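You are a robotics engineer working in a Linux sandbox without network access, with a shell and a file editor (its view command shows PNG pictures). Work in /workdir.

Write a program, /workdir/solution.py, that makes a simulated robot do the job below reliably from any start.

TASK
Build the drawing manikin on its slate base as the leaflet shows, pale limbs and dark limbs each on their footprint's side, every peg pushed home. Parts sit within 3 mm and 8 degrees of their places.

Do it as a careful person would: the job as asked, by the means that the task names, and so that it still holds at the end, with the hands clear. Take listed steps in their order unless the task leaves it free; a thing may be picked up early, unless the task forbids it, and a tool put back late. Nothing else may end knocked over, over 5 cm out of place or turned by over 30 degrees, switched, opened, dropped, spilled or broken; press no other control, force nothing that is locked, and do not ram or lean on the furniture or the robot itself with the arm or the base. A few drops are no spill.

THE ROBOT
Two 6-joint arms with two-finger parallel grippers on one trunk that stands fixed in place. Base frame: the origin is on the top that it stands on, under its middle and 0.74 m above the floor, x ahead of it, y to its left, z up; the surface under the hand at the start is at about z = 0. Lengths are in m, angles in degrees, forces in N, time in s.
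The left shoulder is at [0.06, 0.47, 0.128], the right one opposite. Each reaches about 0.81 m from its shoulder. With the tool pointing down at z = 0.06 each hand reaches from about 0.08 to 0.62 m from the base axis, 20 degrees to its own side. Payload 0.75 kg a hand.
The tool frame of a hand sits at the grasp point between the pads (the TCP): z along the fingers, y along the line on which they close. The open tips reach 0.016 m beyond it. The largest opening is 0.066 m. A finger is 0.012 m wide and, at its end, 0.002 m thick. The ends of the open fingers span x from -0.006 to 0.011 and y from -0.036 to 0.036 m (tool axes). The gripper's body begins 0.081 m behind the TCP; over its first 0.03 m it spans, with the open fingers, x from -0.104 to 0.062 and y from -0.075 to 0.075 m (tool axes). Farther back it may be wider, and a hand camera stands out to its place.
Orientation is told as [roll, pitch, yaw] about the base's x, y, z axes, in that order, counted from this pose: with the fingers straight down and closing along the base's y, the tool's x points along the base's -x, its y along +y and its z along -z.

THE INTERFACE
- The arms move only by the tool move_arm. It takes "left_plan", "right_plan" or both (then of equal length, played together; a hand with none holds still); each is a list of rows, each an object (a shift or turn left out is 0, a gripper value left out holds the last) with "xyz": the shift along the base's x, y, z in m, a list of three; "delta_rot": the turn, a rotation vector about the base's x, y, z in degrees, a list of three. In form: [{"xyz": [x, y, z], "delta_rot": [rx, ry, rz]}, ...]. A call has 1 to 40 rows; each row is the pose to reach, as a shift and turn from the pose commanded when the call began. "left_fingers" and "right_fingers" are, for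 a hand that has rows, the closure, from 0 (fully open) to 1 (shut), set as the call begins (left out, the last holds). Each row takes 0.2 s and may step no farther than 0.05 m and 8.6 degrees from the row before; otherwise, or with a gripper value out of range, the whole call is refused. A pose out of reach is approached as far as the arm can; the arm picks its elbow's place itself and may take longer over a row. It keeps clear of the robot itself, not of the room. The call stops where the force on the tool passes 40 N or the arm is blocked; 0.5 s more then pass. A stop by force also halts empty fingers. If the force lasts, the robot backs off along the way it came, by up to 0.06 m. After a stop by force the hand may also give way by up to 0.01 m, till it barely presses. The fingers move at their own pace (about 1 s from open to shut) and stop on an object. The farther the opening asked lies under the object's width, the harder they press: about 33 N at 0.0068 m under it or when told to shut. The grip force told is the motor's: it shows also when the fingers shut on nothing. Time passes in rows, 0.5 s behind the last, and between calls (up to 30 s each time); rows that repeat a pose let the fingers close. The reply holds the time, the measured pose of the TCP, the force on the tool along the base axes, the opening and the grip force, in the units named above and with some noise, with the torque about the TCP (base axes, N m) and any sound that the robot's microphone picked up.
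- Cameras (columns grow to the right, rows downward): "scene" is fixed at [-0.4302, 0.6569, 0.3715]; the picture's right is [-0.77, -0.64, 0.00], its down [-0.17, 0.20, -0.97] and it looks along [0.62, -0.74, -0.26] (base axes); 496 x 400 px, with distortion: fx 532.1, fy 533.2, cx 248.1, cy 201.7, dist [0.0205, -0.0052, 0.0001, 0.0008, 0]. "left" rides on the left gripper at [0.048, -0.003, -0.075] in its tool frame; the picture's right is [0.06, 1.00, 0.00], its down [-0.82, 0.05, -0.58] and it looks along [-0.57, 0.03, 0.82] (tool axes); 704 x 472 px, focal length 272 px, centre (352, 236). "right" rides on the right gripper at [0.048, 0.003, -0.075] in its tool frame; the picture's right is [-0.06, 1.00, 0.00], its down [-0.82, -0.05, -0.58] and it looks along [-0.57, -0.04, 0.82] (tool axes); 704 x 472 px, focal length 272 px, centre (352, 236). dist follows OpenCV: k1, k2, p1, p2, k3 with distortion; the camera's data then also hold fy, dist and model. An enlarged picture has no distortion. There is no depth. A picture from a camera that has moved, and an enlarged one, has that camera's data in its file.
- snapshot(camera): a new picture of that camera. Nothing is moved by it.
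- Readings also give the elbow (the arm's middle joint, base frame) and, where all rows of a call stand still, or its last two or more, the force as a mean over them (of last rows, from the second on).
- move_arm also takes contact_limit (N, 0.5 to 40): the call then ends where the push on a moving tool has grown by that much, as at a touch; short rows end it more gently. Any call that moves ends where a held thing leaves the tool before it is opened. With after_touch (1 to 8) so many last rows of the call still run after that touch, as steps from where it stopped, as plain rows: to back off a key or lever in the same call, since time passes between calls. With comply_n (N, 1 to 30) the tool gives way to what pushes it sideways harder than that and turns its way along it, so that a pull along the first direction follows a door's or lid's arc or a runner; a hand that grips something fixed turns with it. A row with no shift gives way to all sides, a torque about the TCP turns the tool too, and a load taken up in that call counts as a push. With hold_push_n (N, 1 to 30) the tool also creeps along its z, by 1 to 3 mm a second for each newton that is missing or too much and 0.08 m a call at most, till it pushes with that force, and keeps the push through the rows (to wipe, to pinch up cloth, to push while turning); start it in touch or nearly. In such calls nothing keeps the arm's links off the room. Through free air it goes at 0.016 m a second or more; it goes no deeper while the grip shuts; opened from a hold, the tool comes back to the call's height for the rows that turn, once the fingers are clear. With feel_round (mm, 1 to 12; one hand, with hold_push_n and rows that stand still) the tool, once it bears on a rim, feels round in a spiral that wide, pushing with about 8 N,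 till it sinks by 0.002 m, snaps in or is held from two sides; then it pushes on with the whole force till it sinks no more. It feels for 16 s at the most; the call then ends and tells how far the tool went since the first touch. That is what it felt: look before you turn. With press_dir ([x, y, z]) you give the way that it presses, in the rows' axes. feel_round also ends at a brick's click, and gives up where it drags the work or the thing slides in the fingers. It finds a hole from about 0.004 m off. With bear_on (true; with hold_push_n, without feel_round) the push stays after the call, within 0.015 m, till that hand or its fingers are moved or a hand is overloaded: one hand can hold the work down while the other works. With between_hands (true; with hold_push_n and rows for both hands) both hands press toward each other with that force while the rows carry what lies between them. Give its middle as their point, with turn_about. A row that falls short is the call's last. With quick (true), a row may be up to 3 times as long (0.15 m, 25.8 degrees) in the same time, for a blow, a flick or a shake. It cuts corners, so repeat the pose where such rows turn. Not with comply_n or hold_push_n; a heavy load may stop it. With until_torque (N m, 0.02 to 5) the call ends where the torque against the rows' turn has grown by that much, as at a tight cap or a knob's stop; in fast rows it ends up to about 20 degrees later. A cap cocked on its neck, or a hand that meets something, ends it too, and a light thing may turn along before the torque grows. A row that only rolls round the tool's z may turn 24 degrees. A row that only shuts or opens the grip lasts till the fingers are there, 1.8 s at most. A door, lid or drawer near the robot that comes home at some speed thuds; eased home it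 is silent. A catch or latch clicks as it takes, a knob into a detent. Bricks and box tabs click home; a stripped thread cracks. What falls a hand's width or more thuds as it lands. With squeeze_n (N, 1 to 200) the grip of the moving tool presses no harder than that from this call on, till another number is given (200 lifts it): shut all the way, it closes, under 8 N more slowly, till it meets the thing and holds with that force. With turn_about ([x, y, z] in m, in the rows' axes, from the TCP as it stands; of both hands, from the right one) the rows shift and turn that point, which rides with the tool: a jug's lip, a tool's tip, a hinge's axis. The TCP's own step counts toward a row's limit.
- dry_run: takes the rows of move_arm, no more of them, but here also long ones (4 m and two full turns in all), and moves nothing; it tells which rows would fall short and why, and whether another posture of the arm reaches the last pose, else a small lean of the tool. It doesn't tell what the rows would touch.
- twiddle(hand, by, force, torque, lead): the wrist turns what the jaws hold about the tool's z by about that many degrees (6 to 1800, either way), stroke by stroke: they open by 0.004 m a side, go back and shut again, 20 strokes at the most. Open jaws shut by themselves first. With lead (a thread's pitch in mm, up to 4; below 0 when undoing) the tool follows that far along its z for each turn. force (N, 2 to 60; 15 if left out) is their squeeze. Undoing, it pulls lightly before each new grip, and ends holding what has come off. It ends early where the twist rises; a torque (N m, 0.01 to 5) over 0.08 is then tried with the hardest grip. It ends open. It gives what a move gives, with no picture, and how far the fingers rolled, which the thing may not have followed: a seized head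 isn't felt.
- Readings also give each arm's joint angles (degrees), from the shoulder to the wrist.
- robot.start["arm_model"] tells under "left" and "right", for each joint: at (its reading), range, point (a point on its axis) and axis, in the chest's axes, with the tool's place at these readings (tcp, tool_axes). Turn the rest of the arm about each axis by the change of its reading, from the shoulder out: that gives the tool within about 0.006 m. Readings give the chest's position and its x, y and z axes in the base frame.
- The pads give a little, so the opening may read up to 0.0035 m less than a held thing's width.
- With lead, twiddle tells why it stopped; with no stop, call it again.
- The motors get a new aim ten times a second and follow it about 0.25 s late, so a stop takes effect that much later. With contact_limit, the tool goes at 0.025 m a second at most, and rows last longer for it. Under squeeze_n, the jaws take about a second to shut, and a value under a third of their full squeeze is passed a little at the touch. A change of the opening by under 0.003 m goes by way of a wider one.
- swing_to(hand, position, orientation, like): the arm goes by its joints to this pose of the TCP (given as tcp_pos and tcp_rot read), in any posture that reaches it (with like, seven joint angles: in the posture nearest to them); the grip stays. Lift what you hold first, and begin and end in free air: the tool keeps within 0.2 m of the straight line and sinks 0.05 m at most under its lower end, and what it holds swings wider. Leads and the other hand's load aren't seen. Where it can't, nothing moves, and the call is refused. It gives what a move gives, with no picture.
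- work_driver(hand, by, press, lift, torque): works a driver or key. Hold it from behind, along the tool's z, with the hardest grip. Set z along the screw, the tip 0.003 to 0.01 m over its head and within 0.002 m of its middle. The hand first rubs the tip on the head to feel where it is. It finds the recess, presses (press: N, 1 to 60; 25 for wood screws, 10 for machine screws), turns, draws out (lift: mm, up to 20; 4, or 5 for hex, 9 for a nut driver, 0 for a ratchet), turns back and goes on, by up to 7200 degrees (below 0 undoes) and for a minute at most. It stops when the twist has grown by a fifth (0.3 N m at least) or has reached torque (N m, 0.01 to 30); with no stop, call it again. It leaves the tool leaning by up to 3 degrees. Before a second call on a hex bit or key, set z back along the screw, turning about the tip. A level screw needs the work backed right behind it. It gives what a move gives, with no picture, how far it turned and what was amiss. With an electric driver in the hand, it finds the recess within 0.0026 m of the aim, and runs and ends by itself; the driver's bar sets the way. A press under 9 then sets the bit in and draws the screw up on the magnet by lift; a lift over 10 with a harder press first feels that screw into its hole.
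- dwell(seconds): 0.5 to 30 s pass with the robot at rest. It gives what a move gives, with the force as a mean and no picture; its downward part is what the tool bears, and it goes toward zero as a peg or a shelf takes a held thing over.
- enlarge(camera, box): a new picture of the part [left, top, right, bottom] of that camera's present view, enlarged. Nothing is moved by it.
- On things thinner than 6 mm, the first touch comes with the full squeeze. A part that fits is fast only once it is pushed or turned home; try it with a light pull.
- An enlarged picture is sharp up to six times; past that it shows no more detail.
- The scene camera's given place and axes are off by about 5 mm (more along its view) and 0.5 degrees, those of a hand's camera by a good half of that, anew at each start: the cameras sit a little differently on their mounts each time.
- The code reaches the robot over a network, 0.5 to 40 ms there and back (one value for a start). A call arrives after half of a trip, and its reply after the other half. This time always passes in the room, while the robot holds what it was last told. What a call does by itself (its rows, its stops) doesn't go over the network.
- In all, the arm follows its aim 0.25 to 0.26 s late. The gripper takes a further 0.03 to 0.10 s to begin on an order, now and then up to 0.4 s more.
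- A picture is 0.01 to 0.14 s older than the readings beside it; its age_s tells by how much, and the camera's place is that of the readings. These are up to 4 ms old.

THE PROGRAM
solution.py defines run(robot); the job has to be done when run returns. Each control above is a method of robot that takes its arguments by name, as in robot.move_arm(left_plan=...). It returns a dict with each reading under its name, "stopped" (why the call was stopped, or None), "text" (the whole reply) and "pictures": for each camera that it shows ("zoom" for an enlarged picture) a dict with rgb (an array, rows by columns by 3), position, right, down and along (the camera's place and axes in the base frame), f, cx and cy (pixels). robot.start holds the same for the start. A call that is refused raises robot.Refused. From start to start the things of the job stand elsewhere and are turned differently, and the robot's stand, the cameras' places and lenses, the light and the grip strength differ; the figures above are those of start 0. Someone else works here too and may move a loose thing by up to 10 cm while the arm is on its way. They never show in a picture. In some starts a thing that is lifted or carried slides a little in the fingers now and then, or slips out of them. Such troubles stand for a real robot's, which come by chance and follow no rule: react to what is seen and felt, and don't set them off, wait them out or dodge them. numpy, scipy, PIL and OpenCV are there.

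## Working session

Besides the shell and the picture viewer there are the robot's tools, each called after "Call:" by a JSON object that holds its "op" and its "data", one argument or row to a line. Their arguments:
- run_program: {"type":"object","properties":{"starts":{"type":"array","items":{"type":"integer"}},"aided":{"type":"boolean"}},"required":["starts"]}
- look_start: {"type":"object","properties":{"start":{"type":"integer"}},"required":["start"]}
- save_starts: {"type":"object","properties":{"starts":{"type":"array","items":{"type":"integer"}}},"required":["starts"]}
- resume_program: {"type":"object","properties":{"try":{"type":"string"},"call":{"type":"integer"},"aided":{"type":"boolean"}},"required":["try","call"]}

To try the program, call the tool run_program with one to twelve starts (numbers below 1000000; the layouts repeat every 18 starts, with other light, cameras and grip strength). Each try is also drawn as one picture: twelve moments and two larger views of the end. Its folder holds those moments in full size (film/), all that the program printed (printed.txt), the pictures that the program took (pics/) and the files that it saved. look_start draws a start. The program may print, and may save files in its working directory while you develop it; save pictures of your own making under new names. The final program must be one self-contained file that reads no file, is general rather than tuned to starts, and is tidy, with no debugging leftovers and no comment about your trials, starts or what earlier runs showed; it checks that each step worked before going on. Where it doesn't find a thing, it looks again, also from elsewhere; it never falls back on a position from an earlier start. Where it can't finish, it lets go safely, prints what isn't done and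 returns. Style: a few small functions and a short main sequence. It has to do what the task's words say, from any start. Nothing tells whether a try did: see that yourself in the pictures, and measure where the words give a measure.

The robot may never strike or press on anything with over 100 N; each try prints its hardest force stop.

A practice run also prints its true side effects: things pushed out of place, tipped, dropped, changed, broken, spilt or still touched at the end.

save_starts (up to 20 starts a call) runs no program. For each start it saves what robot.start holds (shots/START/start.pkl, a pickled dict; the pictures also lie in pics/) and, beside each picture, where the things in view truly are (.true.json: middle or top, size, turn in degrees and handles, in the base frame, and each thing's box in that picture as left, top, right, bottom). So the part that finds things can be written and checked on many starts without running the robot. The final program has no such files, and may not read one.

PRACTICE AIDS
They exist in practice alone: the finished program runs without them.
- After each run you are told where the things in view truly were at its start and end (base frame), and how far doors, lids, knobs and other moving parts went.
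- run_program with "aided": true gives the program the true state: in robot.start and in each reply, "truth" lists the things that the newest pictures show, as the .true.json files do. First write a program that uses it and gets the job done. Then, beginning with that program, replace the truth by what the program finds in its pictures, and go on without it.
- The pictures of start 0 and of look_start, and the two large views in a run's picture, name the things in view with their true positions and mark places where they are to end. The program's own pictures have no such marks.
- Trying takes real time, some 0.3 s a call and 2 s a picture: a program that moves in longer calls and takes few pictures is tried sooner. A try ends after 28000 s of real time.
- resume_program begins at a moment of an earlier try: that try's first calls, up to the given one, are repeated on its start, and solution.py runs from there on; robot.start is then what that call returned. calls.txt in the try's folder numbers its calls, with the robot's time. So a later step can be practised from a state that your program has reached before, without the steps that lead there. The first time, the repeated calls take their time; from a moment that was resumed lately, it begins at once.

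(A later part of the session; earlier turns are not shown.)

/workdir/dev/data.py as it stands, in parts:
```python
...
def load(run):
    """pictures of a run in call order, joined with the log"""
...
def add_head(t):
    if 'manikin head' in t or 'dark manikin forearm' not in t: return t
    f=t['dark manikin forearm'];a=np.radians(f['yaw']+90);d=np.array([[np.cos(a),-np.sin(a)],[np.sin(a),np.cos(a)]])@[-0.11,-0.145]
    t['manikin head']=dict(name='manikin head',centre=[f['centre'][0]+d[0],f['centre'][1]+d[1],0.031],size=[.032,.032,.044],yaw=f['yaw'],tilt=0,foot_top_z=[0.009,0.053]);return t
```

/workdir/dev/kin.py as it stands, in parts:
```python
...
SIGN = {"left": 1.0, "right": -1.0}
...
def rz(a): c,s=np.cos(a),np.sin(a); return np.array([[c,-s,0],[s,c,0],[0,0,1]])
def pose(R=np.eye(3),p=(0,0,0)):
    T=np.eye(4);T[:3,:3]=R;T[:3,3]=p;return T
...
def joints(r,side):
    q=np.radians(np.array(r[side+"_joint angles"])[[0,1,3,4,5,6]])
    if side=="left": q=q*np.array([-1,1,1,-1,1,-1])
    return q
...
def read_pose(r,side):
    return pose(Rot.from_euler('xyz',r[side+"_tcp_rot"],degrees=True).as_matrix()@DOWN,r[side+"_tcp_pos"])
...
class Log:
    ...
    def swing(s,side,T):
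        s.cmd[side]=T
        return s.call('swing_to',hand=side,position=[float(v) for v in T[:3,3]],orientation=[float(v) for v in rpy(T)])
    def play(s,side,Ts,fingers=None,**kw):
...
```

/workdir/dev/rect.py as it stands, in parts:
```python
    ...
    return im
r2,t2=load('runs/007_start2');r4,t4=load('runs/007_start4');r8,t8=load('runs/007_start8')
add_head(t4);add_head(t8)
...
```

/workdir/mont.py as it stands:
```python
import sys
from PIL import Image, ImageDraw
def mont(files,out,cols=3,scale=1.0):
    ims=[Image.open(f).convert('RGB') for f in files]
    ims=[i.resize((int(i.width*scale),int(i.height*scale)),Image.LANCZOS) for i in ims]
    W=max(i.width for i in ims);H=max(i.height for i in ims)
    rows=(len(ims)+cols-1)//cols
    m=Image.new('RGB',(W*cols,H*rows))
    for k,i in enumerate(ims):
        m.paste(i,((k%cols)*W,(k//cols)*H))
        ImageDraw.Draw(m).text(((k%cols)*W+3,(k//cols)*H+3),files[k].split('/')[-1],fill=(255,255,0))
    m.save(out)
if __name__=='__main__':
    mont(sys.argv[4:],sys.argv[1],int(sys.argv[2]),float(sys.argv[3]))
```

View /tmp/a.png

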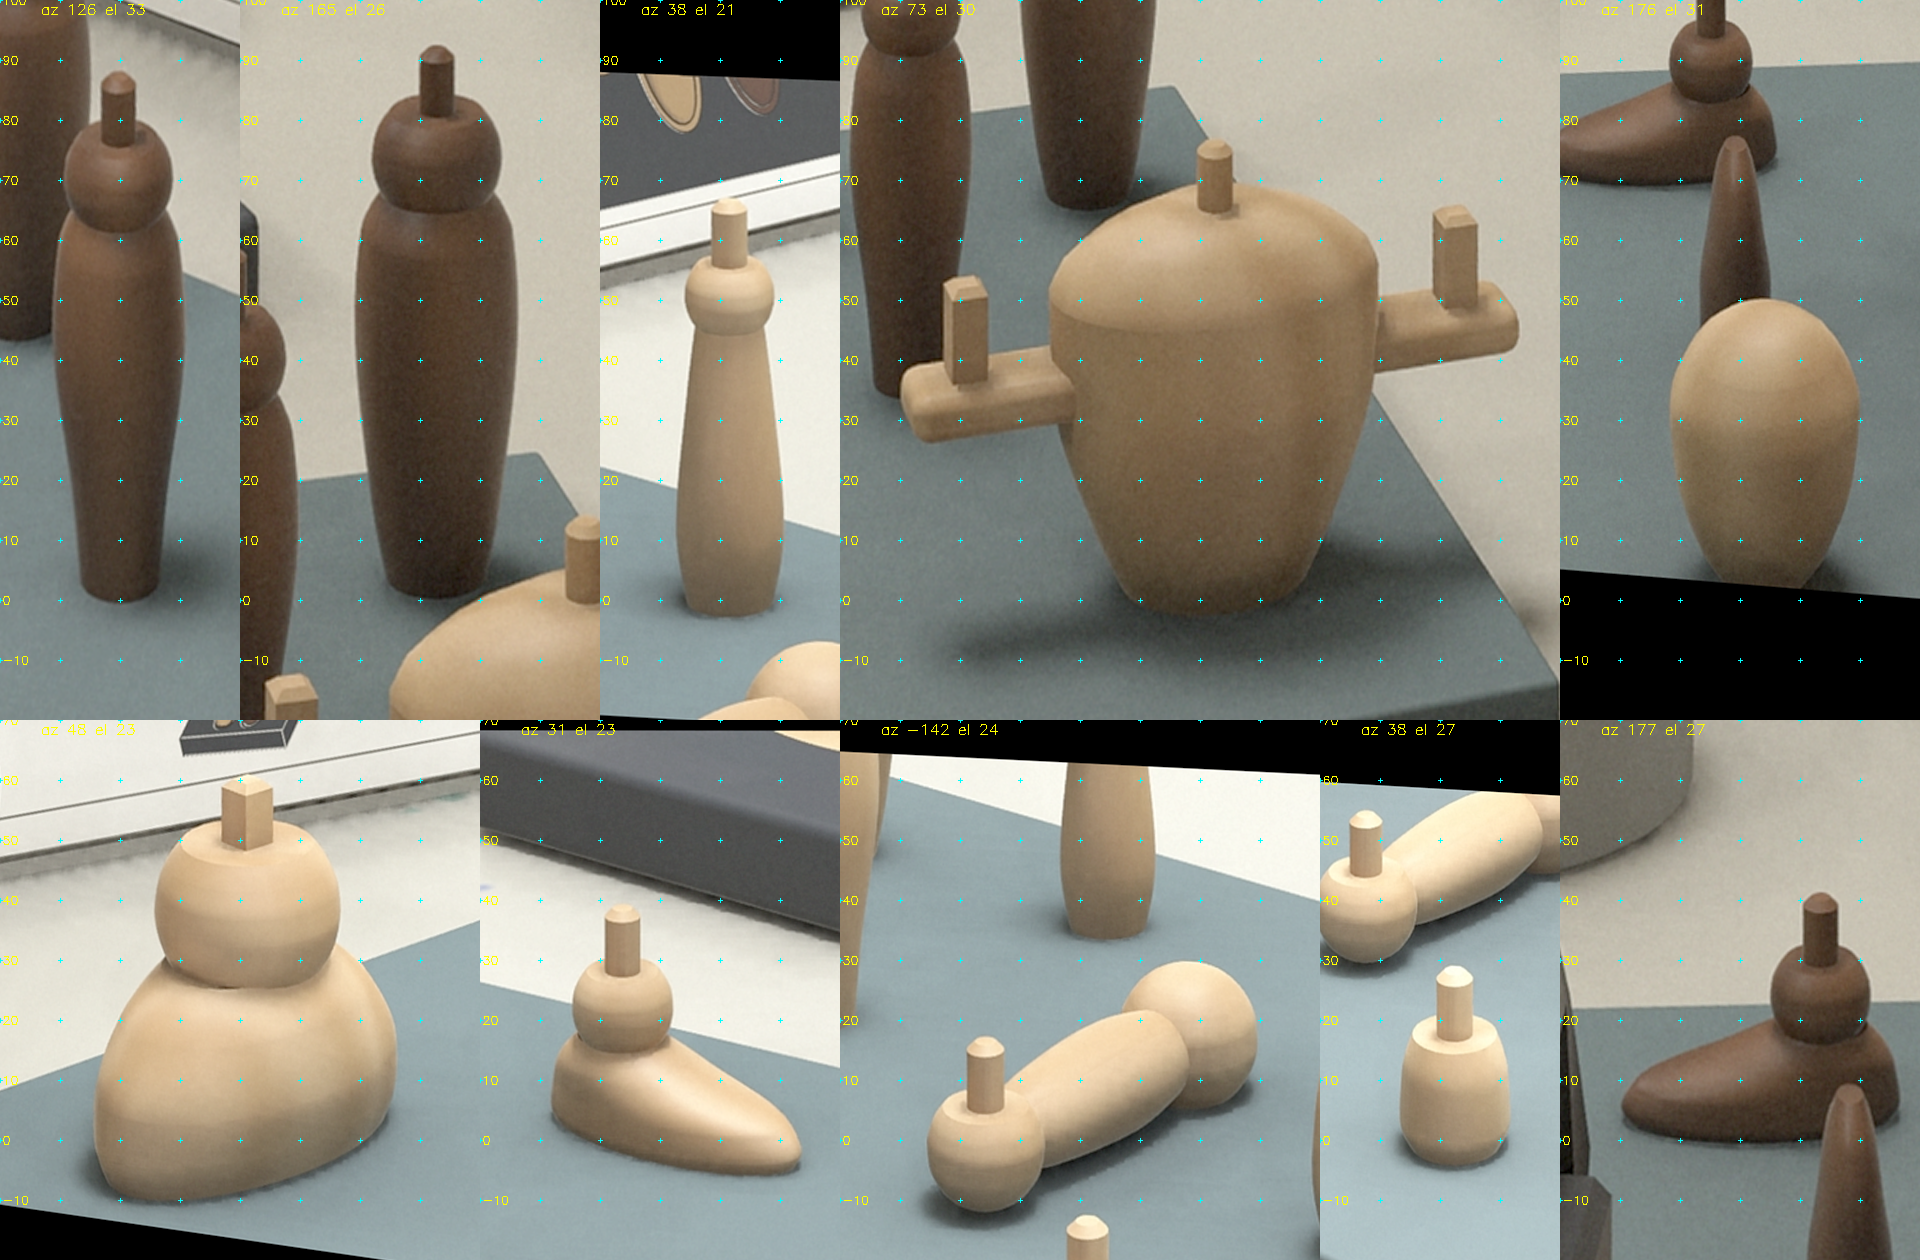

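View /tmp/b.png

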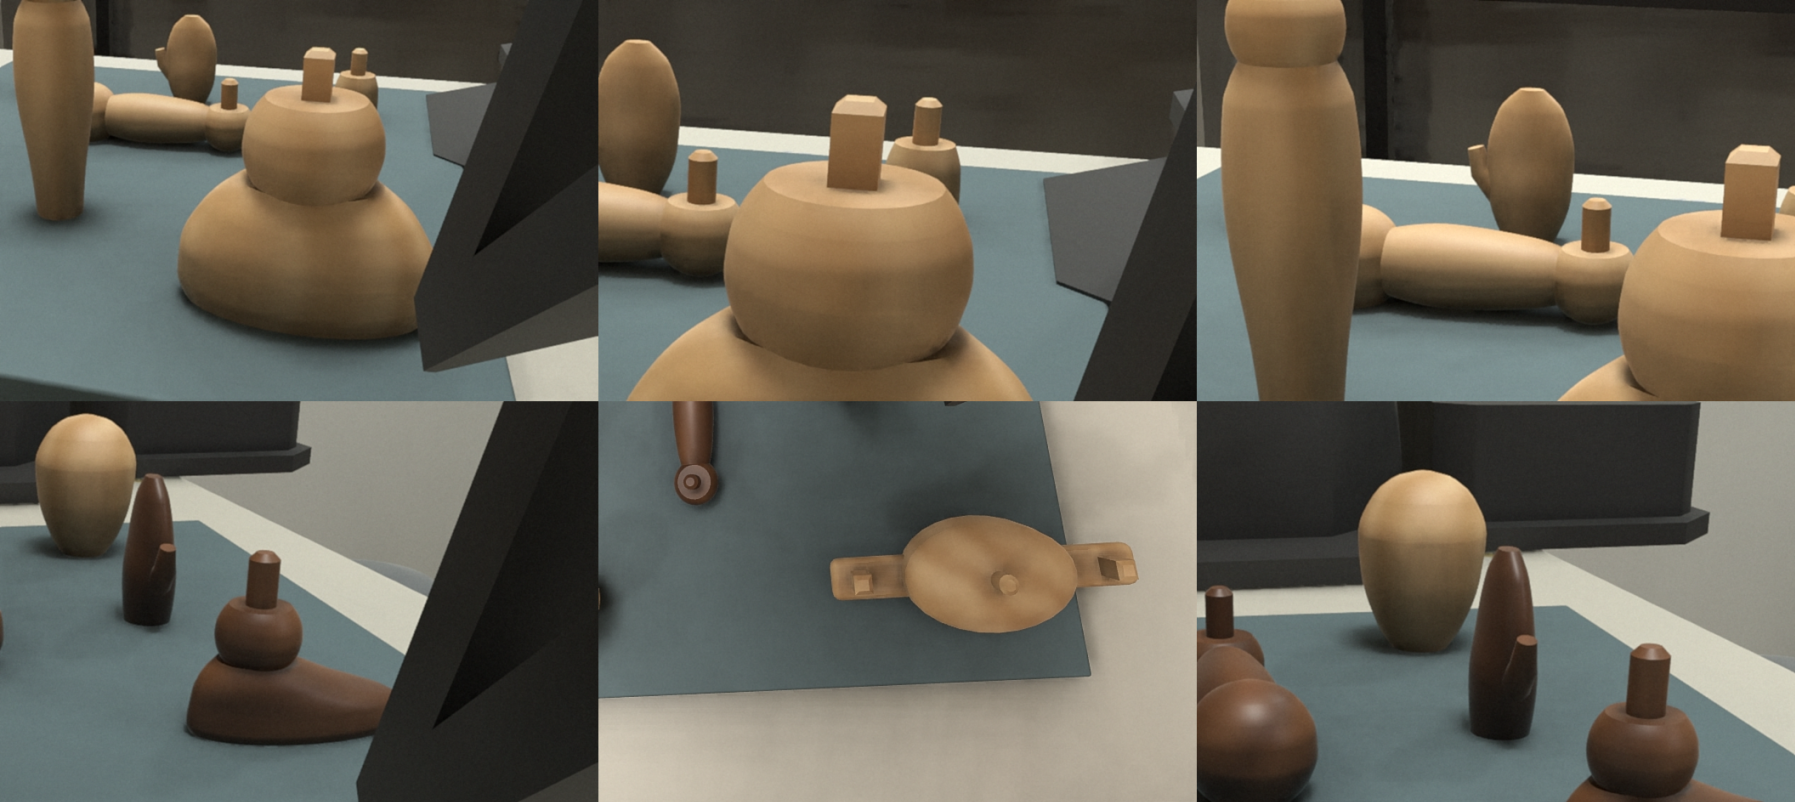

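```bash
cd /workdir
cat > dev/vis.py <<'EOF'
import cv2
from scipy.interpolate import CubicSpline
from scipy.ndimage import gaussian_filter1d, maximum_filter1d
ANG=np.linspace(0,2*np.pi,48,endpoint=False)
CIRCLE=np.stack([np.cos(ANG),np.sin(ANG)],1);SQUARE=np.array([[1,1],[-1,1],[-1,-1],[1,-1.]])
def loft(z,rx,ry=None,x=0,y=0,section=CIRCLE,smooth=False):
    t=np.stack(np.broadcast_arrays(z,rx,rx if ry is None else ry,x,y),1).astype(float)
    if smooth: t=CubicSpline(np.arange(len(t)),t)(np.linspace(0,len(t)-1,3*len(t)-2))
    xy=t[:,None,1:3]*section+t[:,None,3:5]
    return np.dstack([xy,np.repeat(t[:,:1],len(section),1)]).reshape(-1,3)/1000
def barrel(*a,**k): return loft(*a,**k,smooth=True)
def ball(z,r,low,top,x=0,h=None):
    h=h or r
    a=np.linspace(np.arcsin(max(-1,(low-z)/h)),np.arcsin(min(1,(top-z)/h)),15)
    return loft(z+h*np.sin(a),r*np.cos(a),x=x)
def slab(hx,hy,z0,z1,r):
    d=ball(0,r,-r,r)[::2];c=loft([z0+r,z1-r],hx-r,hy-r,section=SQUARE);mid=c.mean(0)
    return np.vstack([p+d[(d*np.sign(p-mid)>-1e-9).all(1)] for p in c])
def apply(T,P): return P@T[:3,:3].T+T[:3,3]
def inv(T): return pose(T[:3,:3].T,-T[:3,:3].T@T[:3,3])
def twist(v): return pose(cv2.Rodrigues(np.array(v[3:6],float))[0],v[:3])
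class View:
    def __init__(s,c):
        s.rgb=np.asarray(c['rgb']);s.f=c['f'];s.c=np.array([c['cx'],c['cy']])-0.5
        s.T=pose(Rot.from_matrix(np.stack([c['right'],c['down'],c['along']],1)).as_matrix(),c['position'])
        lg=np.log(cv2.GaussianBlur(s.rgb.astype('f4'),(0,0),0.7)+12)
        s.lin=cv2.GaussianBlur(s.rgb.astype('f4'),(0,0),0.6)
        s.h,s.w=s.rgb.shape[:2];s.hide=None
    def px(s,P): return P[...,:2]/P[...,2:]*s.f+s.c
    def at(s,img,uv):
        return cv2.remap(img,uv.reshape(len(uv),-1,2).astype('f4'),None,cv2.INTER_LINEAR,borderMode=cv2.BORDER_REPLICATE).reshape(*uv.shape[:-1],-1)
def outlines(v,bodies,gap=5):
    """bodies: list of (pieces, T_cam_body, colour) -> per body dict of samples"""
    hulls=[]
    for b,(pieces,T,col) in enumerate(bodies):
        for k,V in enumerate(pieces):
            P=apply(T,V)
            ok=np.flatnonzero(P[:,2]>0.008)
            if len(ok)<len(P): continue
            uv=v.px(P)
            if (uv.max(0)<0).any() or (uv.min(0)>[v.w,v.h]).any(): continue
            i=cv2.convexHull(uv.astype('f4'),returnPoints=False)[:,0]
            hulls.append((np.linalg.norm(P.mean(0))+{'mat':30,'slate':20,'print':10}.get(col,0),b,k,i,uv[i]))
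    lab=np.zeros((v.h,v.w),'u1')
    for _,b,k,i,uv in sorted(hulls,key=lambda h:-h[0]): cv2.fillConvexPoly(lab,np.round(uv*16).astype('i4'),b+1,8,4)
    cols=np.array(['']+[c for _,_,c in bodies])
    out=[]
    for _,b,k,i,uv in hulls:
        e=np.roll(uv,-1,0)-uv;l=np.hypot(*e.T)+1e-9;cum=np.r_[0,np.cumsum(l)]
        g=min(gap*(3 if bodies[b][2] in('mat','slate') else 1),cum[-1]/16)
        s=np.arange(g/2,cum[-1],g);j=np.searchsorted(cum,s)-1;a=(s-cum[j])/l[j]
        p=uv[j]+a[:,None]*e[j];n=np.stack([e[j,1],-e[j,0]],1)/l[j,None]
        i0,i1=i[j],np.roll(i,-1)[j];V=bodies[b][0][k];z=apply(bodies[b][1],V)[:,2]
        a=a*z[i0]/(a*z[i0]+(1-a)*z[i1])
        ok=(p>4).all(1)&(p<[v.w-5,v.h-5]).all(1)
        p,n,a,i0,i1=p[ok],n[ok],a[ok],i0[ok],i1[ok]
        L=lambda d,im=lab:im[tuple(np.round(p+d*n).astype(int).T[::-1])]
        ok=(L(-1)==b+1)&(cols[L(2)]!=cols[b+1])&(cols[L(3.5)]!=cols[b+1])
        if v.hide is not None: ok&=L(0,v.hide)==0
        if ok.any(): out.append(dict(b=b,k=k,p=p[ok],n=n[ok],a=a[ok],i0=i0[ok],i1=i1[ok],X=V[i0[ok]]*(1-a[ok,None])+V[i1[ok]]*a[ok,None]))
    return out,lab
def strengths(v,p,n,R,col):
    d=np.arange(-R-4,R+4.1,0.5);t=np.stack([-n[:,1],n[:,0]],1)
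    uv=p[:,None,None]+d[None,:,None,None]*n[:,None,None]+np.array([-2,-1,0,1,2.])[None,None,:,None]*t[:,None,None]
    c=v.at(v.lin,uv).mean(2)
    g=np.linalg.norm(gaussian_filter1d(c,1.6,axis=1,order=1),axis=2)[:,8:-8]
    m=np.log(gaussian_filter1d(c,1.2,axis=1)+10);a,b=m[:,4:-12],m[:,12:-4]
    dl=a-b;lum=dl.mean(2);con=np.sqrt(lum**2+9*((dl-lum[...,None])**2).sum(2))
    s=con**2/(con**2+0.2**2)
    if col in('pale','dark','print'): s=s*np.clip((a[...,0]-a[...,2]-0.05)/0.2,0.1,1)
    peak=np.zeros_like(g,bool);peak[:,1:-1]=(g[:,1:-1]>g[:,:-2])&(g[:,1:-1]>=g[:,2:])
    peak&=g>=maximum_filter1d(g,7,axis=1)
    off=np.zeros_like(g);den=g[:,:-2]-2*g[:,1:-1]+g[:,2:];off[:,1:-1]=0.25*(g[:,:-2]-g[:,2:])/np.minimum(den,-1e-6)
    return d[8:-8]+off*peak,s*peak
def match(D,S,e,sig):
    """soft choice of the edge next to the expected offset e"""
    w=S*np.exp(-0.5*((D-e[:,None])/sig)**2);j=w.argmax(1);i=np.arange(len(j))
    return D[i,j],w[i,j]
def draw(v,bodies,col=(0,255,0)):
    im=(255*(v.rgb/255.)**0.8).astype('u1')
    for o in outlines(v,bodies,gap=4)[0]:
        for p in o['p']: im[int(round(p[1])),int(round(p[0]))]=col
    return im
EOF
cat > dev/shapes.py <<'EOF'
P0=dict(
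 peg=dict(r=[2.9,1.4],z=[8.8,10.3]), sq=dict(r=[2.9,1.5],z=[8.8,10.3]),
 shin=dict(z=[0,12,26,40,52,59,62],r=[6.5,7.3,9.4,11,10.5,8.7,7],b=[68,9,9],seat=[74]),
 thigh=dict(z=[0,10,25,42,55,61,64],r=[8.5,11,13,13.7,13,11.3,9],b=[70.5,10.8,10.8],seat=[78]),
 forearm=dict(z=[0,8,19,32,46],r=[7.5,8.9,8.7,7.3,5.7],b=[51,7.5,7.5],seat=[56]),
 neck=dict(z=[0,5,12,18],r=[7.5,9,8.7,7],seat=[18]),
 head=dict(z=[0,8,18,28,37,42,44],r=[7,11.8,15,15.8,12.5,7,1]),
 foot=dict(z=[0,3,7,11,15],rx=[9.3,10,9.5,8.3,6.5],ry=[22.5,23.5,21,15.5,8],y=[-10.5,-10.5,-8.8,-4.5,0],b=[20.5,8.3,8.3],seat=[26]),
 pelvis=dict(z=[0,7,16,24,30],r=[27,29.5,28,23,15],k=[0.61],b=[39,15.5,15.5],seat=[50]),
 chest=dict(z=[0,14,30,45,53,59,62],r=[15,21,25.8,28,26.5,17,6],k=[0.68],bar=[53,7,30,38,2.5],sh=[42.5,44],seat=[62]),
 hand=dict(z=[0,8,18,28,35,38],rx=[6,9.5,11.2,10,6.5,3],ry=[5.5,6.3,6,4.8,3.3,2],tz=[9,16,23],tr=[3,3,2.2],tx=[7,12,14],ty=[1,2,3]),
 arm=dict(s=[10,11.8,11.8],e=[54,9.5,9.5,9.5],z=[9,16,26,37,47],r=[7.5,9.3,9.5,8.3,6.3],c=[10],seat=[16]),
 base=dict(s=[65,55,0,20,2.5],p=[16,8],e=[12,25,-2]),
 mat=dict(s=[105,115,9.2]),
)
def build(P,n):
    def peg(z,x=0,y=0,sq=False,low=None):
        g=P['sq' if sq else 'peg'];return loft([z if low is None else low,z+g['z'][0],z+g['z'][1]],[g['r'][0],g['r'][0],g['r'][1]],x=x,y=y,section=SQUARE if sq else CIRCLE)
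    p=P[{'palehand':'hand','darkhand':'hand','prints':'base','palepeg':'base','darkpeg':'base'}.get(n,n)];p={k:np.array(v,float) for k,v in p.items()}
    top=lambda low:ball(p['b'][0],p['b'][1],p['b'][0]-0.8*p['b'][2],p['seat'][0],h=p['b'][2])
    if n=='shin':
        B=barrel(p['z'],p['r']);return [B[:48*4],B[48*3:48*6],B[48*5:],top(0),peg(p['seat'][0])]
    if n=='thigh': return [barrel(p['z'],p['r']),top(0),peg(p['seat'][0])]
    if n=='forearm': return [barrel(p['z'],p['r']),top(0),peg(p['seat'][0])]
    if n=='neck': return [barrel(p['z'],p['r']),peg(p['seat'][0])]
    if n=='head': return [barrel(p['z'],p['r'])]
    if n=='foot': return [barrel(p['z'],p['rx'],p['ry'],y=p['y']),top(0),peg(p['seat'][0])]
    if n=='pelvis': return [barrel(p['z'],p['r'],p['r']*p['k']),top(0),peg(p['seat'][0],sq=True)]
    if n=='chest': return [barrel(p['z'],p['r'],p['r']*p['k']),slab(*p['bar']),peg(p['seat'][0])]+[peg(p['sh'][1],s*p['sh'][0],sq=True,low=p['bar'][3]) for s in(1,-1)]
    if 'hand' in n: return [barrel(p['z'],p['rx'],p['ry']),barrel(p['tz'],p['tr'],x=p['tx'],y=p['ty']*(1 if n=='darkhand' else -1))]
    if n=='arm': return [ball(p['s'][0],p['s'][1],0,99,h=p['s'][2]),barrel(p['z'],p['r'])[:,[2,0,1]]+[0,0,p['c'][0]/1000],ball(p['e'][1],p['e'][2],0,p['seat'][0],x=p['e'][0],h=p['e'][3]),peg(p['seat'][0],p['e'][0])]
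    if n=='base': return [slab(*p['s'])]
    if n=='prints': return [loft([p['s'][3]+.1],p['e'][0],p['e'][1],x=s*p['p'][0],y=p['e'][2]) for s in(1,-1)]
    if n in('palepeg','darkpeg'): return [peg(p['s'][3],(1 if n=='darkpeg' else -1)*p['p'][0],p['p'][1],sq=True)]
    if n=='mat': return [loft([0,p['s'][2]],p['s'][0],p['s'][1],section=SQUARE)]
def kind(name):
    w=name.split()
    return (w[0]+'hand' if w[-1]=='hand' else w[-1]),('dark' if w[0]=='dark' else 'slate' if w[-1]=='base' else 'pale')
def true_pose(P,t):
    k,c=kind(t['name']);V=np.vstack(build(P,k));mid=(V.min(0)+V.max(0))/2;R=rz(np.radians(t['yaw']))
    p=np.array(t['centre'])-R@mid;p[2]=0 if k=='base' else 0.0092 if t['foot_top_z'][0]==0.009 else t['foot_top_z'][0]
    return pose(R,p)
EOF
cat > dev/all.py <<'EOF'
import sys,os;os.chdir('/workdir');sys.path.insert(0,'/workdir/dev')
from data import *
for _f in('kin','vis','shapes'): exec(compile(open(f'/workdir/dev/{_f}.py').read(),f'/workdir/dev/{_f}.py','exec'))
np.set_printoptions(precision=2,suppress=True,linewidth=200)
EOF
cat > dev/init1.py <<'EOF'
from all import *
from scipy.optimize import minimize
def woodmask(v):
    l=np.log(v.lin+10);return np.clip((l[...,0]-l[...,2]-0.25)/0.15,0,1)
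pics,truth=load('runs/006_start9');add_head(truth)
pics2,_=load('runs/005_start9')
world=[(build(P0,kind(n)[0]),true_pose(P0,t),kind(n)[1]) for n,t in truth.items() if 'base' not in n]+[(build(P0,'prints'),true_pose(P0,truth['manikin base']),'print')]
res={};ims=[]
for c in pics+pics2:
    if c['kind']!='snapshot' or c['cam']=='scene': continue
    v=View(c);A=read_pose(c['last'],c['cam']);W=woodmask(v).astype('f4')
    W=(W-0.5)*(v.lin.max(2)>40)
    def cam(x): return pose(p=A[:3,3])@twist(np.r_[x[:3]*.003,x[3:]*.02])@pose(p=-A[:3,3])@v.T
    def cost(x,Wb):
        Ti=inv(cam(x));m=np.zeros((v.h,v.w),'u1')
        for pcs,T,col in world:
            for V in pcs:
                Q=apply(Ti@T,V[::3] if len(V)>60 else V)
                if Q[:,2].min()>0.02: cv2.fillConvexPoly(m,cv2.convexHull(np.round(v.px(Q)*16).astype('i4')),255,cv2.LINE_AA,4)
        return -(Wb*m).sum()/m.sum()+0.002*(x[:3]**2).sum()
    Wb=cv2.GaussianBlur(W,(0,0),4)
    rng=np.random.default_rng(0);X=np.c_[np.zeros((300,3)),rng.normal(size=(300,3))*2.5]
    x=min(X,key=lambda x:cost(x,Wb))
    for sg in(3,1):
        Wb=cv2.GaussianBlur(W,(0,0),sg);r=minimize(cost,x,args=(Wb,),method='Nelder-Mead',options=dict(maxfev=500,initial_simplex=np.vstack([x,x+np.eye(6)*sg*.4])));x=r.x
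    print(c['file'][5:],x[:3]*3,np.degrees(x[3:]*.02),round(r.fun,2),np.degrees(joints(c['last'],c['cam'])))
    res[c['file']]=cam(x)
    ims.append(draw(v,[(a,inv(cam(x))@T,col) for a,T,col in world]))
pickle.dump(res,open('dev/init1.pkl','wb'))
cv2.imwrite('/tmp/a.png',np.vstack([np.hstack(ims[0:2]),np.hstack([ims[3],ims[6]])])[:,:,::-1])
EOF
rm /tmp/a.png; time python3 dev/init1.py
```

```text
006_start9/pics/002_left.png [-0.71 -7.65  0.94] [-1.44  2.33  0.07] -0.3 [-71.6 -13.2 108.3   6.1 104.3  18.6]
006_start9/pics/013_left.png [-0.91 -6.41  2.07] [-1.99  0.34 -0.9 ] -0.28 [-74.1   4.1 103.    0.2  74.3  15.9]
006_start9/pics/018_left.png [-4.66  0.27  3.41] [-2.28 -1.09  2.08] -0.05 [-74.7  19.  105.8 -38.3  32.1  64.3]
006_start9/pics/029_left.png [3.17 0.45 0.7 ] [-1.06 -2.    0.92] -0.22 [-19.   15.3 109.  -16.2  87.5 156.1]
006_start9/pics/042_right.png [-0.97 -5.67  7.72] [ 0.67  8.08 -3.5 ] -0.27 [ 75.4   0.4  94.4  -5.  105.3 -14.9]
006_start9/pics/052_right.png [  2.21 -10.42   3.4 ] [ 2.02  6.35 -2.77] -0.28 [ 78.3  29.3  66.1  -0.3  86.4 -11.7]
006_start9/pics/056_right.png [ 4.5  -7.22  5.46] [ 5.32  5.07 -8.37] -0.18 [ 78.7  41.4  66.4  24.6  44.9 -44.8]
006_start9/pics/068_right.png [3.61 5.24 2.43] [ 5.55  5.23 -6.83] -0.16 [  28.8   19.9  101.4   21.1   87.6 -147.4]
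005_start9/pics/002_left.png [-0.46 -6.59  2.54] [-2.01  1.74  0.27] -0.29 [-63.5 -19.7 112.5  -0.2  88.4  -3.6]
005_start9/pics/004_left.png [-2.63 -8.22  2.24] [-1.35  1.79 -0.02] -0.3 [-68.9 -19.8 118.3   7.2 100.2  20.9]
005_start9/pics/006_left.png [-3.61 -2.73  4.84] [-1.93 -0.57  0.79] -0.21 [-51.5 -20.  125.   -9.9  77.8 101. ]
005_start9/pics/009_left.png [ 0.18 -6.4   4.01] [-1.73  1.01 -0.89] -0.28 [-74.1   4.  103.2  -0.1  73.9  15.9]
005_start9/pics/011_left.png [ 0.98 -5.83  4.42] [-1.29 -0.04 -0.17] -0.35 [-71.8   2.  120.3 -17.4  32.   31. ]
005_start9/pics/013_left.png [-0.66  1.67  3.16] [-2.46  1.53  1.26] -0.23 [-69.6 -13.2 113.3 -21.8  40.6  31.9]
005_start9/pics/018_right.png [-2.61 -5.17  7.04] [ 1.52  8.25 -3.33] -0.26 [ 69.6  -6.1 100.    0.   87.4   9.7]
005_start9/pics/020_right.png [-2.16 -3.83  7.28] [ 0.76  8.33 -3.93] -0.28 [ 73.6  -6.2 105.3  -5.5 100.2 -15.8]
005_start9/pics/022_right.png [-1.77 -0.01  7.96] [ 3.2   6.17 -4.78] -0.12 [ 60.4  -7.8 113.8   9.9  75.5 -92.2]
005_start9/pics/024_right.png [  2.75 -10.33   3.6 ] [ 2.12  6.33 -2.73] -0.28 [ 78.3  29.1  66.4   0.1  85.5 -12. ]
005_start9/pics/027_right.png [11.65 -7.64  2.7 ] [ 2.31  4.56 -4.27] -0.28 [ 77.2  24.2  89.2   9.7  40.3 -18.9]
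005_start9/pics/029_right.png [ 1.31 -7.02  8.89] [ 0.98  6.23 -4.8 ] -0.31 [ 75.9  11.3  85.5  14.5  42.7 -21.2]
real	0m39.025s
user	0m38.636s
sys	0m0.340s
```

View /tmp/a.png

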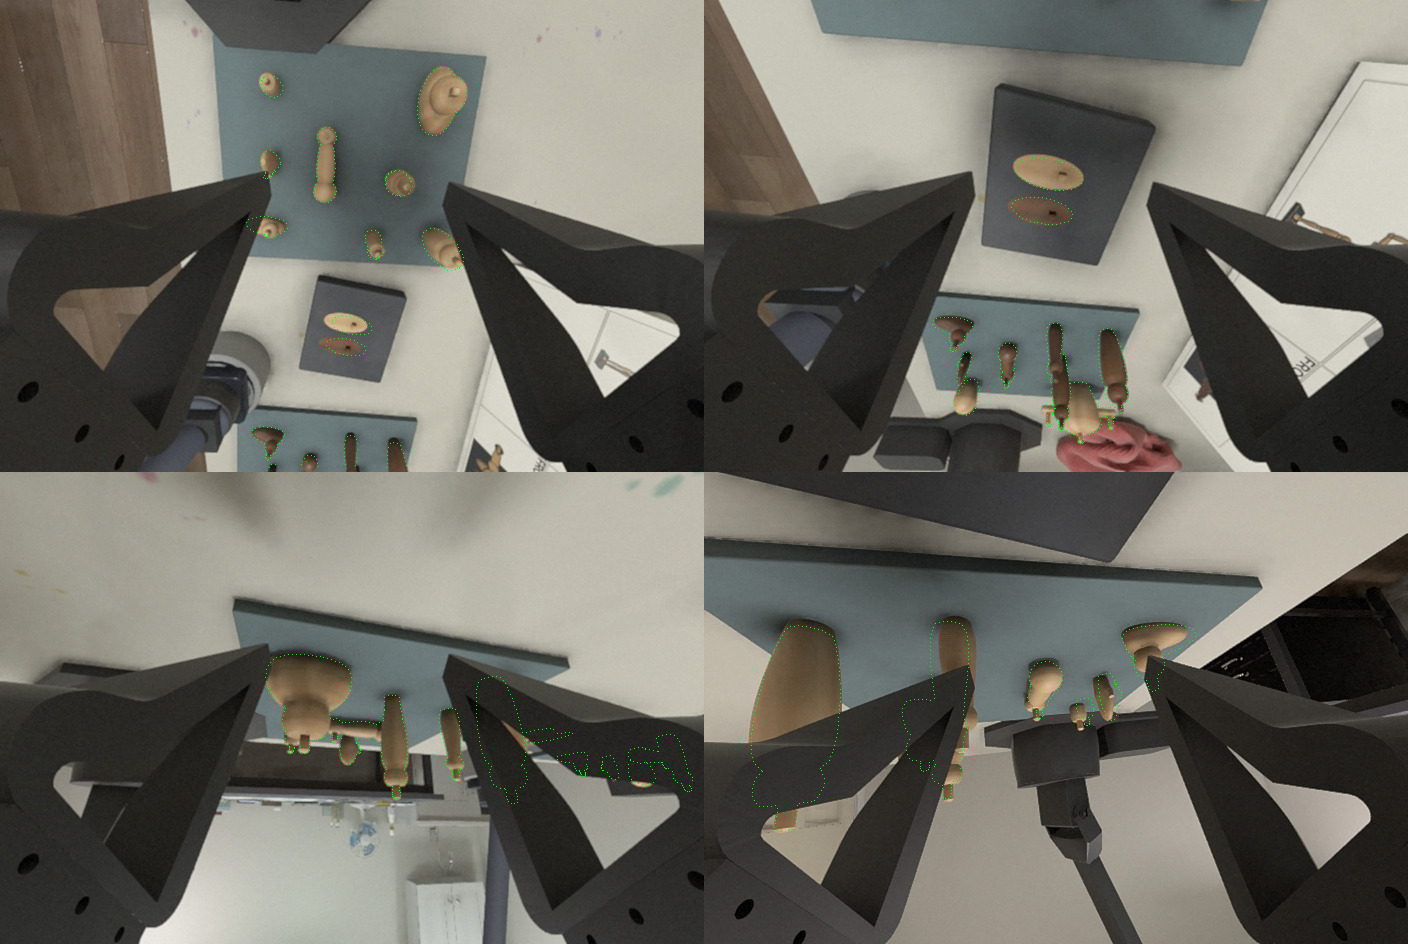

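```bash
cd /workdir; cat > dev/shapefit.py <<'EOF'
from all import *
import copy
init=pickle.load(open('dev/init1.pkl','rb'))
P=copy.deepcopy(P0)
keys=[(n,k,i) for n in P for k in P[n] for i in range(len(P[n][k])) if not(k=='z' and i==0 and n not in('peg','sq')) and (n,k,i)!=('base','s',2)]
def prior_sd(n,k,i):
    if k in('z','tz') and n not in('peg','sq') and not (i==len(P[n][k])-1 and n in('neck','head','hand','chest')): return 0.3
    if n=='mat': return 10 if i<2 else 0.3
    return 1.5
runs={'006_start9':9,'005_start9':9,'007_start2':2,'007_start4':4,'007_start8':8}
views=[];objs={};stations={}
def matpose(t,dark):
    f=t[('dark' if dark else 'pale')+' manikin forearm'];R=rz(np.radians(f['yaw']))
    p=np.array(f['centre'])+R@[0.075*(1 if dark else -1),-0.03,0];p[2]=0;return pose(R,p)
for run,st in runs.items():
    pics,truth=load('runs/'+run);add_head(truth)
    if st not in objs:
        objs[st]={n:dict(T0=true_pose(P,t),x=np.zeros(6),t=t,shapes=[kind(n)] if 'base' not in n else [('base','slate'),('prints','print'),('palepeg','pale'),('darkpeg','dark')]) for n,t in truth.items()}
        for d in(0,1): objs[st]['mat%d'%d]=dict(T0=matpose(truth,d),x=np.zeros(6),t=None,shapes=[('mat','mat')])
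    fing={s:cv2.dilate((np.percentile([c['rgb'].max(2) for c in pics if c['cam']==s and c['kind']=='snapshot'],100,axis=0)<72).astype('u1'),np.ones((7,7))) for s in SIGN} if st==9 else None
    for c in pics:
        v=View(c);v.st=st;v.file=c['file'];v.cam=c['cam'];v.last=c['last'];v.kind=c['kind']
        if c['cam']=='scene':
            if c['kind']=='snapshot': continue
            key=('scene',st);stations.setdefault(key,np.eye(4))
        else:
            if c['kind']=='snapshot': key=c['file'];stations[key]=inv(v.T)@init[key];full=v
            k=v.f/full.f;v.hide=cv2.warpAffine(fing[c['cam']],np.c_[np.eye(2)*k,v.c-k*full.c],(v.w,v.h))
        v.key=key;views.append(v)
def bodies(v,S):
    Ti=inv(v.T@stations[v.key]);B=[];own=[]
    for n,o in objs[v.st].items():
        for k,col in o['shapes']: B.append((S[k],Ti@o['T0']@twist(o['x']),col));own.append((n,k))
    return B,own
kinds=sorted({k for o in objs[9].values() for k,_ in o['shapes']})
S={k:build(P,k) for k in kinds}
if len(sys.argv)>1:
    P,stations,ox=pickle.load(open('dev/shapefit.pkl','rb'))
    for st in objs:
        for n in objs[st]: objs[st][n]['x']=ox[st][n]['x']
    sched=eval(sys.argv[1])
else:
    sched=[8,6,4,3,2,1.5,1.2,1]
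    for key in stations:
        if key[0]!='scene': continue
        g=np.arange(-50,51,1.);sc=np.zeros((101,101));tx,ty=np.meshgrid(g,g)
        for v in views:
            if v.key!=key: continue
            B,own=bodies(v,S)
            for o in outlines(v,B,gap=12)[0]:
                if B[o['b']][2] not in('pale','dark'): continue
                D,W=strengths(v,o['p'],o['n'],80,B[o['b']][2]);W=maximum_filter1d(W,7,axis=1)
                e=(o['n'][:,:1]*tx.ravel()+o['n'][:,1:]*ty.ravel())*v.f/3200
                sc+=np.take_along_axis(W,np.clip(np.round(e*2+160).astype(int),0,320),1).sum(0).reshape(101,101)
        j=sc.argmax();stations[key]=twist([0,0,0,ty.ravel()[j]/3200,-tx.ravel()[j]/3200,0]);print(key,tx.ravel()[j],ty.ravel()[j])
idx={};N=len(keys)
for k in stations: idx[k]=N;N+=6
for st in objs:
    for n in objs[st]: idx[st,n]=N;N+=6
for sig in sched:
    S={k:build(P,k) for k in kinds};dS={k:[] for k in kinds}
    for st in objs:
        for o in objs[st].values():
            if o['t']: o['T0']=true_pose(P,o['t'])
    for j,(n,k,i) in enumerate(keys):
        P[n][k][i]+=0.01
        for kk in kinds:
            d=[(a-b)/0.01 for a,b in zip(build(P,kk),S[kk])] if (n in('peg','sq') or n in kk or n=='base' and kk in('prints','palepeg','darkpeg')) else None
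            if d and any(np.abs(x).max()>0 for x in d): dS[kk].append((j,d))
        P[n][k][i]-=0.01
    H=np.zeros((N,N));g=np.zeros(N);stat={k:[] for k in kinds}
    for v in views:
        B,own=bodies(v,S);sg=sig*(1 if v.kind=='enlarge' else 0.6)
        for o in outlines(v,B)[0]:
            n,k=own[o['b']];T=B[o['b']][1];s_=sg*(3 if k=='mat' and sig>2 else 1)
            D,W=strengths(v,o['p'],o['n'],int(3*s_+1),B[o['b']][2]);e,w=match(D,W,np.zeros(len(D)),s_)
            if k in('mat','base'): w=w*0.3
            w=w*np.where(o['X'][:,2]<0.0015,0.2,1)
            Q=apply(T,o['X']);G=np.c_[o['n'],-(o['n']*Q[:,:2]).sum(1)/Q[:,2]]*v.f/Q[:,2:]
            Gl=G@T[:3,:3]
            J=[-G,-np.cross(Q,G),Gl,np.cross(o['X'],Gl)];I=list(range(idx[v.key],idx[v.key]+6))+list(range(idx[v.st,n],idx[v.st,n]+6))
            for j,d in dS[k]:
                dv=d[o['k']];J.append(((dv[o['i0']]*(1-o['a'][:,None])+dv[o['i1']]*o['a'][:,None])*Gl).sum(1)[:,None]);I.append(j)
            J=np.hstack(J);ww=w/(1+sig)**2;H[np.ix_(I,I)]+=J.T@(J*ww[:,None]);g[I]+=J.T@(ww*e)
            stat[k].append(np.c_[e*Q[:,2]/v.f*1000,w,e][:len(e)*(v.kind=='enlarge')])
    for j,(n,k,i) in enumerate(keys): s=prior_sd(n,k,i)**-2;H[j,j]+=s;g[j]+=s*(P0[n][k][i]-P[n][k][i])
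    for k in stations:
        j=idx[k];s=np.r_[[.008]*3,[.05]*3]**-2.;H[j:j+6,j:j+6]+=np.diag(s)
    for st in objs:
        for n,o in objs[st].items():
            j=idx[st,n];s=np.array([.0003,.0003,.00002,1e-5,1e-5,.005] if o['t'] else [.01,.01,1e-5,1e-5,1e-5,.005])**-2.
            if 'head' in n: s[:2]/=4
            if 'upper' in n: s[3:5]=.01**-2
            H[j:j+6,j:j+6]+=np.diag(s);g[j:j+6]-=s*o['x']
    d=np.linalg.solve(H,g)
    for j,(n,k,i) in enumerate(keys): P[n][k][i]+=d[j]
    for k in stations: stations[k]=stations[k]@twist(d[idx[k]:idx[k]+6])
    for st in objs:
        for n,o in objs[st].items(): o['x']=o['x']+d[idx[st,n]:idx[st,n]+6]
    a=np.vstack(sum(stat.values(),[]));print(sig,'rms px %.2f w %.2f'%(np.sqrt(np.average(a[:,2]**2,weights=a[:,1])),a[:,1].mean()),flush=True)
for k in kinds: a=np.vstack(stat[k]);V=np.vstack(build(P,k));print(k,'%.2f px w %.2f'%(np.sqrt(np.average(a[:,2]**2,weights=a[:,1])),a[:,1].mean()),np.ptp(V,axis=0)*1000)
for n in P: print(n,{k:[round(float(x),2) for x in v] for k,v in P[n].items()})
for st in objs: print(st,[objs[st]['mat%d'%d]['x'][:2]*1000 for d in(0,1)],stations['scene',st][:3,3]*1000)
pickle.dump((P,stations,objs),open('dev/shapefit.pkl','wb'))
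pickle.dump([dict(file=v.file,cam=v.cam,last=v.last,T=v.T,true=v.T@stations[v.key]) for v in views if v.kind=='snapshot'],open('dev/cams.pkl','wb'))
S={k:build(P,k) for k in kinds}
os.makedirs('/tmp/ov',exist_ok=True)
for v in views: cv2.imwrite('/tmp/ov/'+v.file[5:].replace('/pics/','_'),draw(v,bodies(v,S)[0])[:,:,::-1])
EOF
time python3 dev/shapefit.py
```

```text
('scene', 9) 37.0 -18.0
('scene', 2) 8.0 -1.0
('scene', 4) 11.0 -11.0
('scene', 8) 7.0 -3.0
8 rms px 3.92 w 0.62
6 rms px 1.94 w 0.67
4 rms px 1.17 w 0.68
3 rms px 0.86 w 0.68
2 rms px 0.62 w 0.66
1.5 rms px 0.53 w 0.64
1.2 rms px 0.46 w 0.63
1 rms px 0.42 w 0.61
arm 0.43 px w 0.62 [75.31 23.88 26.  ]
base 0.43 px w 0.17 [129.4  109.82  22.36]
chest 0.49 px w 0.56 [105.92  37.62  72.63]
darkhand 0.45 px w 0.62 [26.67 13.3  38.18]
darkpeg 0.90 px w 0.09 [ 6.05  6.05 10.48]
foot 0.34 px w 0.60 [20.28 46.45 36.54]
forearm 0.36 px w 0.74 [17.75 17.75 66.54]
head 0.38 px w 0.80 [32.05 32.05 44.4 ]
mat 0.34 px w 0.15 [219.43 252.26   8.78]
neck 0.44 px w 0.57 [18.37 18.37 28.53]
palehand 0.51 px w 0.68 [26.67 13.3  38.18]
palepeg 0.94 px w 0.10 [ 6.05  6.05 10.48]
pelvis 0.64 px w 0.51 [59.82 34.93 60.42]
prints 0.23 px w 0.91 [59.26 52.53  0.  ]
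shin 0.45 px w 0.74 [22.21 22.21 84.5 ]
thigh 0.31 px w 0.78 [27.46 27.46 88.42]
peg {'r': [2.96, 1.71], 'z': [9.12, 10.48]}
sq {'r': [3.02, 1.7], 'z': [9.14, 10.48]}
shin {'z': [0.0, 11.95, 25.95, 39.77, 52.26, 58.74, 62.07], 'r': [6.68, 7.66, 9.6, 11.05, 10.66, 9.41, 7.6], 'b': [67.57, 9.15, 9.34], 'seat': [74.03]}
thigh {'z': [0.0, 9.99, 25.06, 41.87, 55.16, 60.85, 64.04], 'r': [8.33, 10.32, 12.41, 13.73, 13.08, 11.65, 9.55], 'b': [70.26, 10.9, 11.03], 'seat': [77.94]}
forearm {'z': [0.0, 8.18, 18.83, 32.07, 45.99], 'r': [6.96, 8.65, 8.69, 7.19, 5.74], 'b': [50.8, 7.43, 7.5], 'seat': [56.07]}
neck {'z': [0.0, 4.82, 12.13, 18.16], 'r': [7.7, 9.15, 8.71, 6.88], 'seat': [18.05]}
head {'z': [0.0, 8.08, 17.83, 28.37, 36.8, 42.15, 44.4], 'r': [7.06, 11.94, 14.89, 16.03, 13.41, 8.13, 1.06]}
foot {'z': [0.0, 2.96, 7.07, 10.7, 14.94], 'rx': [9.57, 10.1, 9.95, 8.9, 7.24], 'ry': [22.42, 23.19, 20.75, 14.39, 6.92], 'y': [-10.14, -9.87, -8.15, -2.77, 0.34], 'b': [20.08, 8.42, 8.58], 'seat': [26.06]}
pelvis {'z': [0.0, 6.89, 16.09, 24.02, 30.27], 'r': [26.38, 29.82, 28.72, 24.17, 17.47], 'k': [0.58], 'b': [39.08, 15.41, 15.41], 'seat': [49.94]}
chest {'z': [0.0, 14.04, 29.95, 45.0, 52.85, 59.23, 62.98], 'r': [16.64, 19.29, 28.58, 28.31, 26.77, 18.38, 6.31], 'k': [0.64], 'bar': [52.96, 7.01, 32.13, 40.08, 3.12], 'sh': [42.95, 44.84], 'seat': [62.16]}
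hand {'z': [0.0, 8.18, 17.79, 28.13, 34.77, 38.18], 'rx': [5.88, 9.6, 10.89, 10.04, 6.74, 2.79], 'ry': [6.11, 6.65, 5.91, 4.26, 3.08, 1.79], 'tz': [9.02, 16.05, 22.99], 'tr': [3.33, 2.6, 1.97], 'tx': [6.29, 12.06, 13.69], 'ty': [0.38, 0.04, -0.01]}
arm {'s': [9.07, 11.94, 12.02], 'e': [53.95, 8.97, 9.43, 9.51], 'z': [9.0, 16.14, 25.83, 37.09, 46.97], 'r': [7.13, 8.62, 8.93, 7.98, 6.18], 'c': [8.96], 'seat': [15.52]}
base {'s': [64.7, 54.91, 0.0, 22.36, 3.15], 'p': [17.03, 6.96], 'e': [12.6, 26.26, -9.93]}
mat {'s': [109.71, 126.13, 8.78]}
9 [array([ 0.1 , -1.63]), array([-0.63, -1.98])] [-6.72  0.6   0.06]
2 [array([ 0.11, -0.72]), array([ 0.53, -1.36])] [-1.51  1.03  2.57]
4 [array([-0.88, -0.52]), array([ 0.04, -1.03])] [-1.73  0.04 -5.09]
8 [array([ 0.  , -0.73]), array([ 0.16, -1.18])] [ 0.12 -0.99 -7.93]
real	0m47.866s
user	0m46.788s
sys	0m1.218s
```

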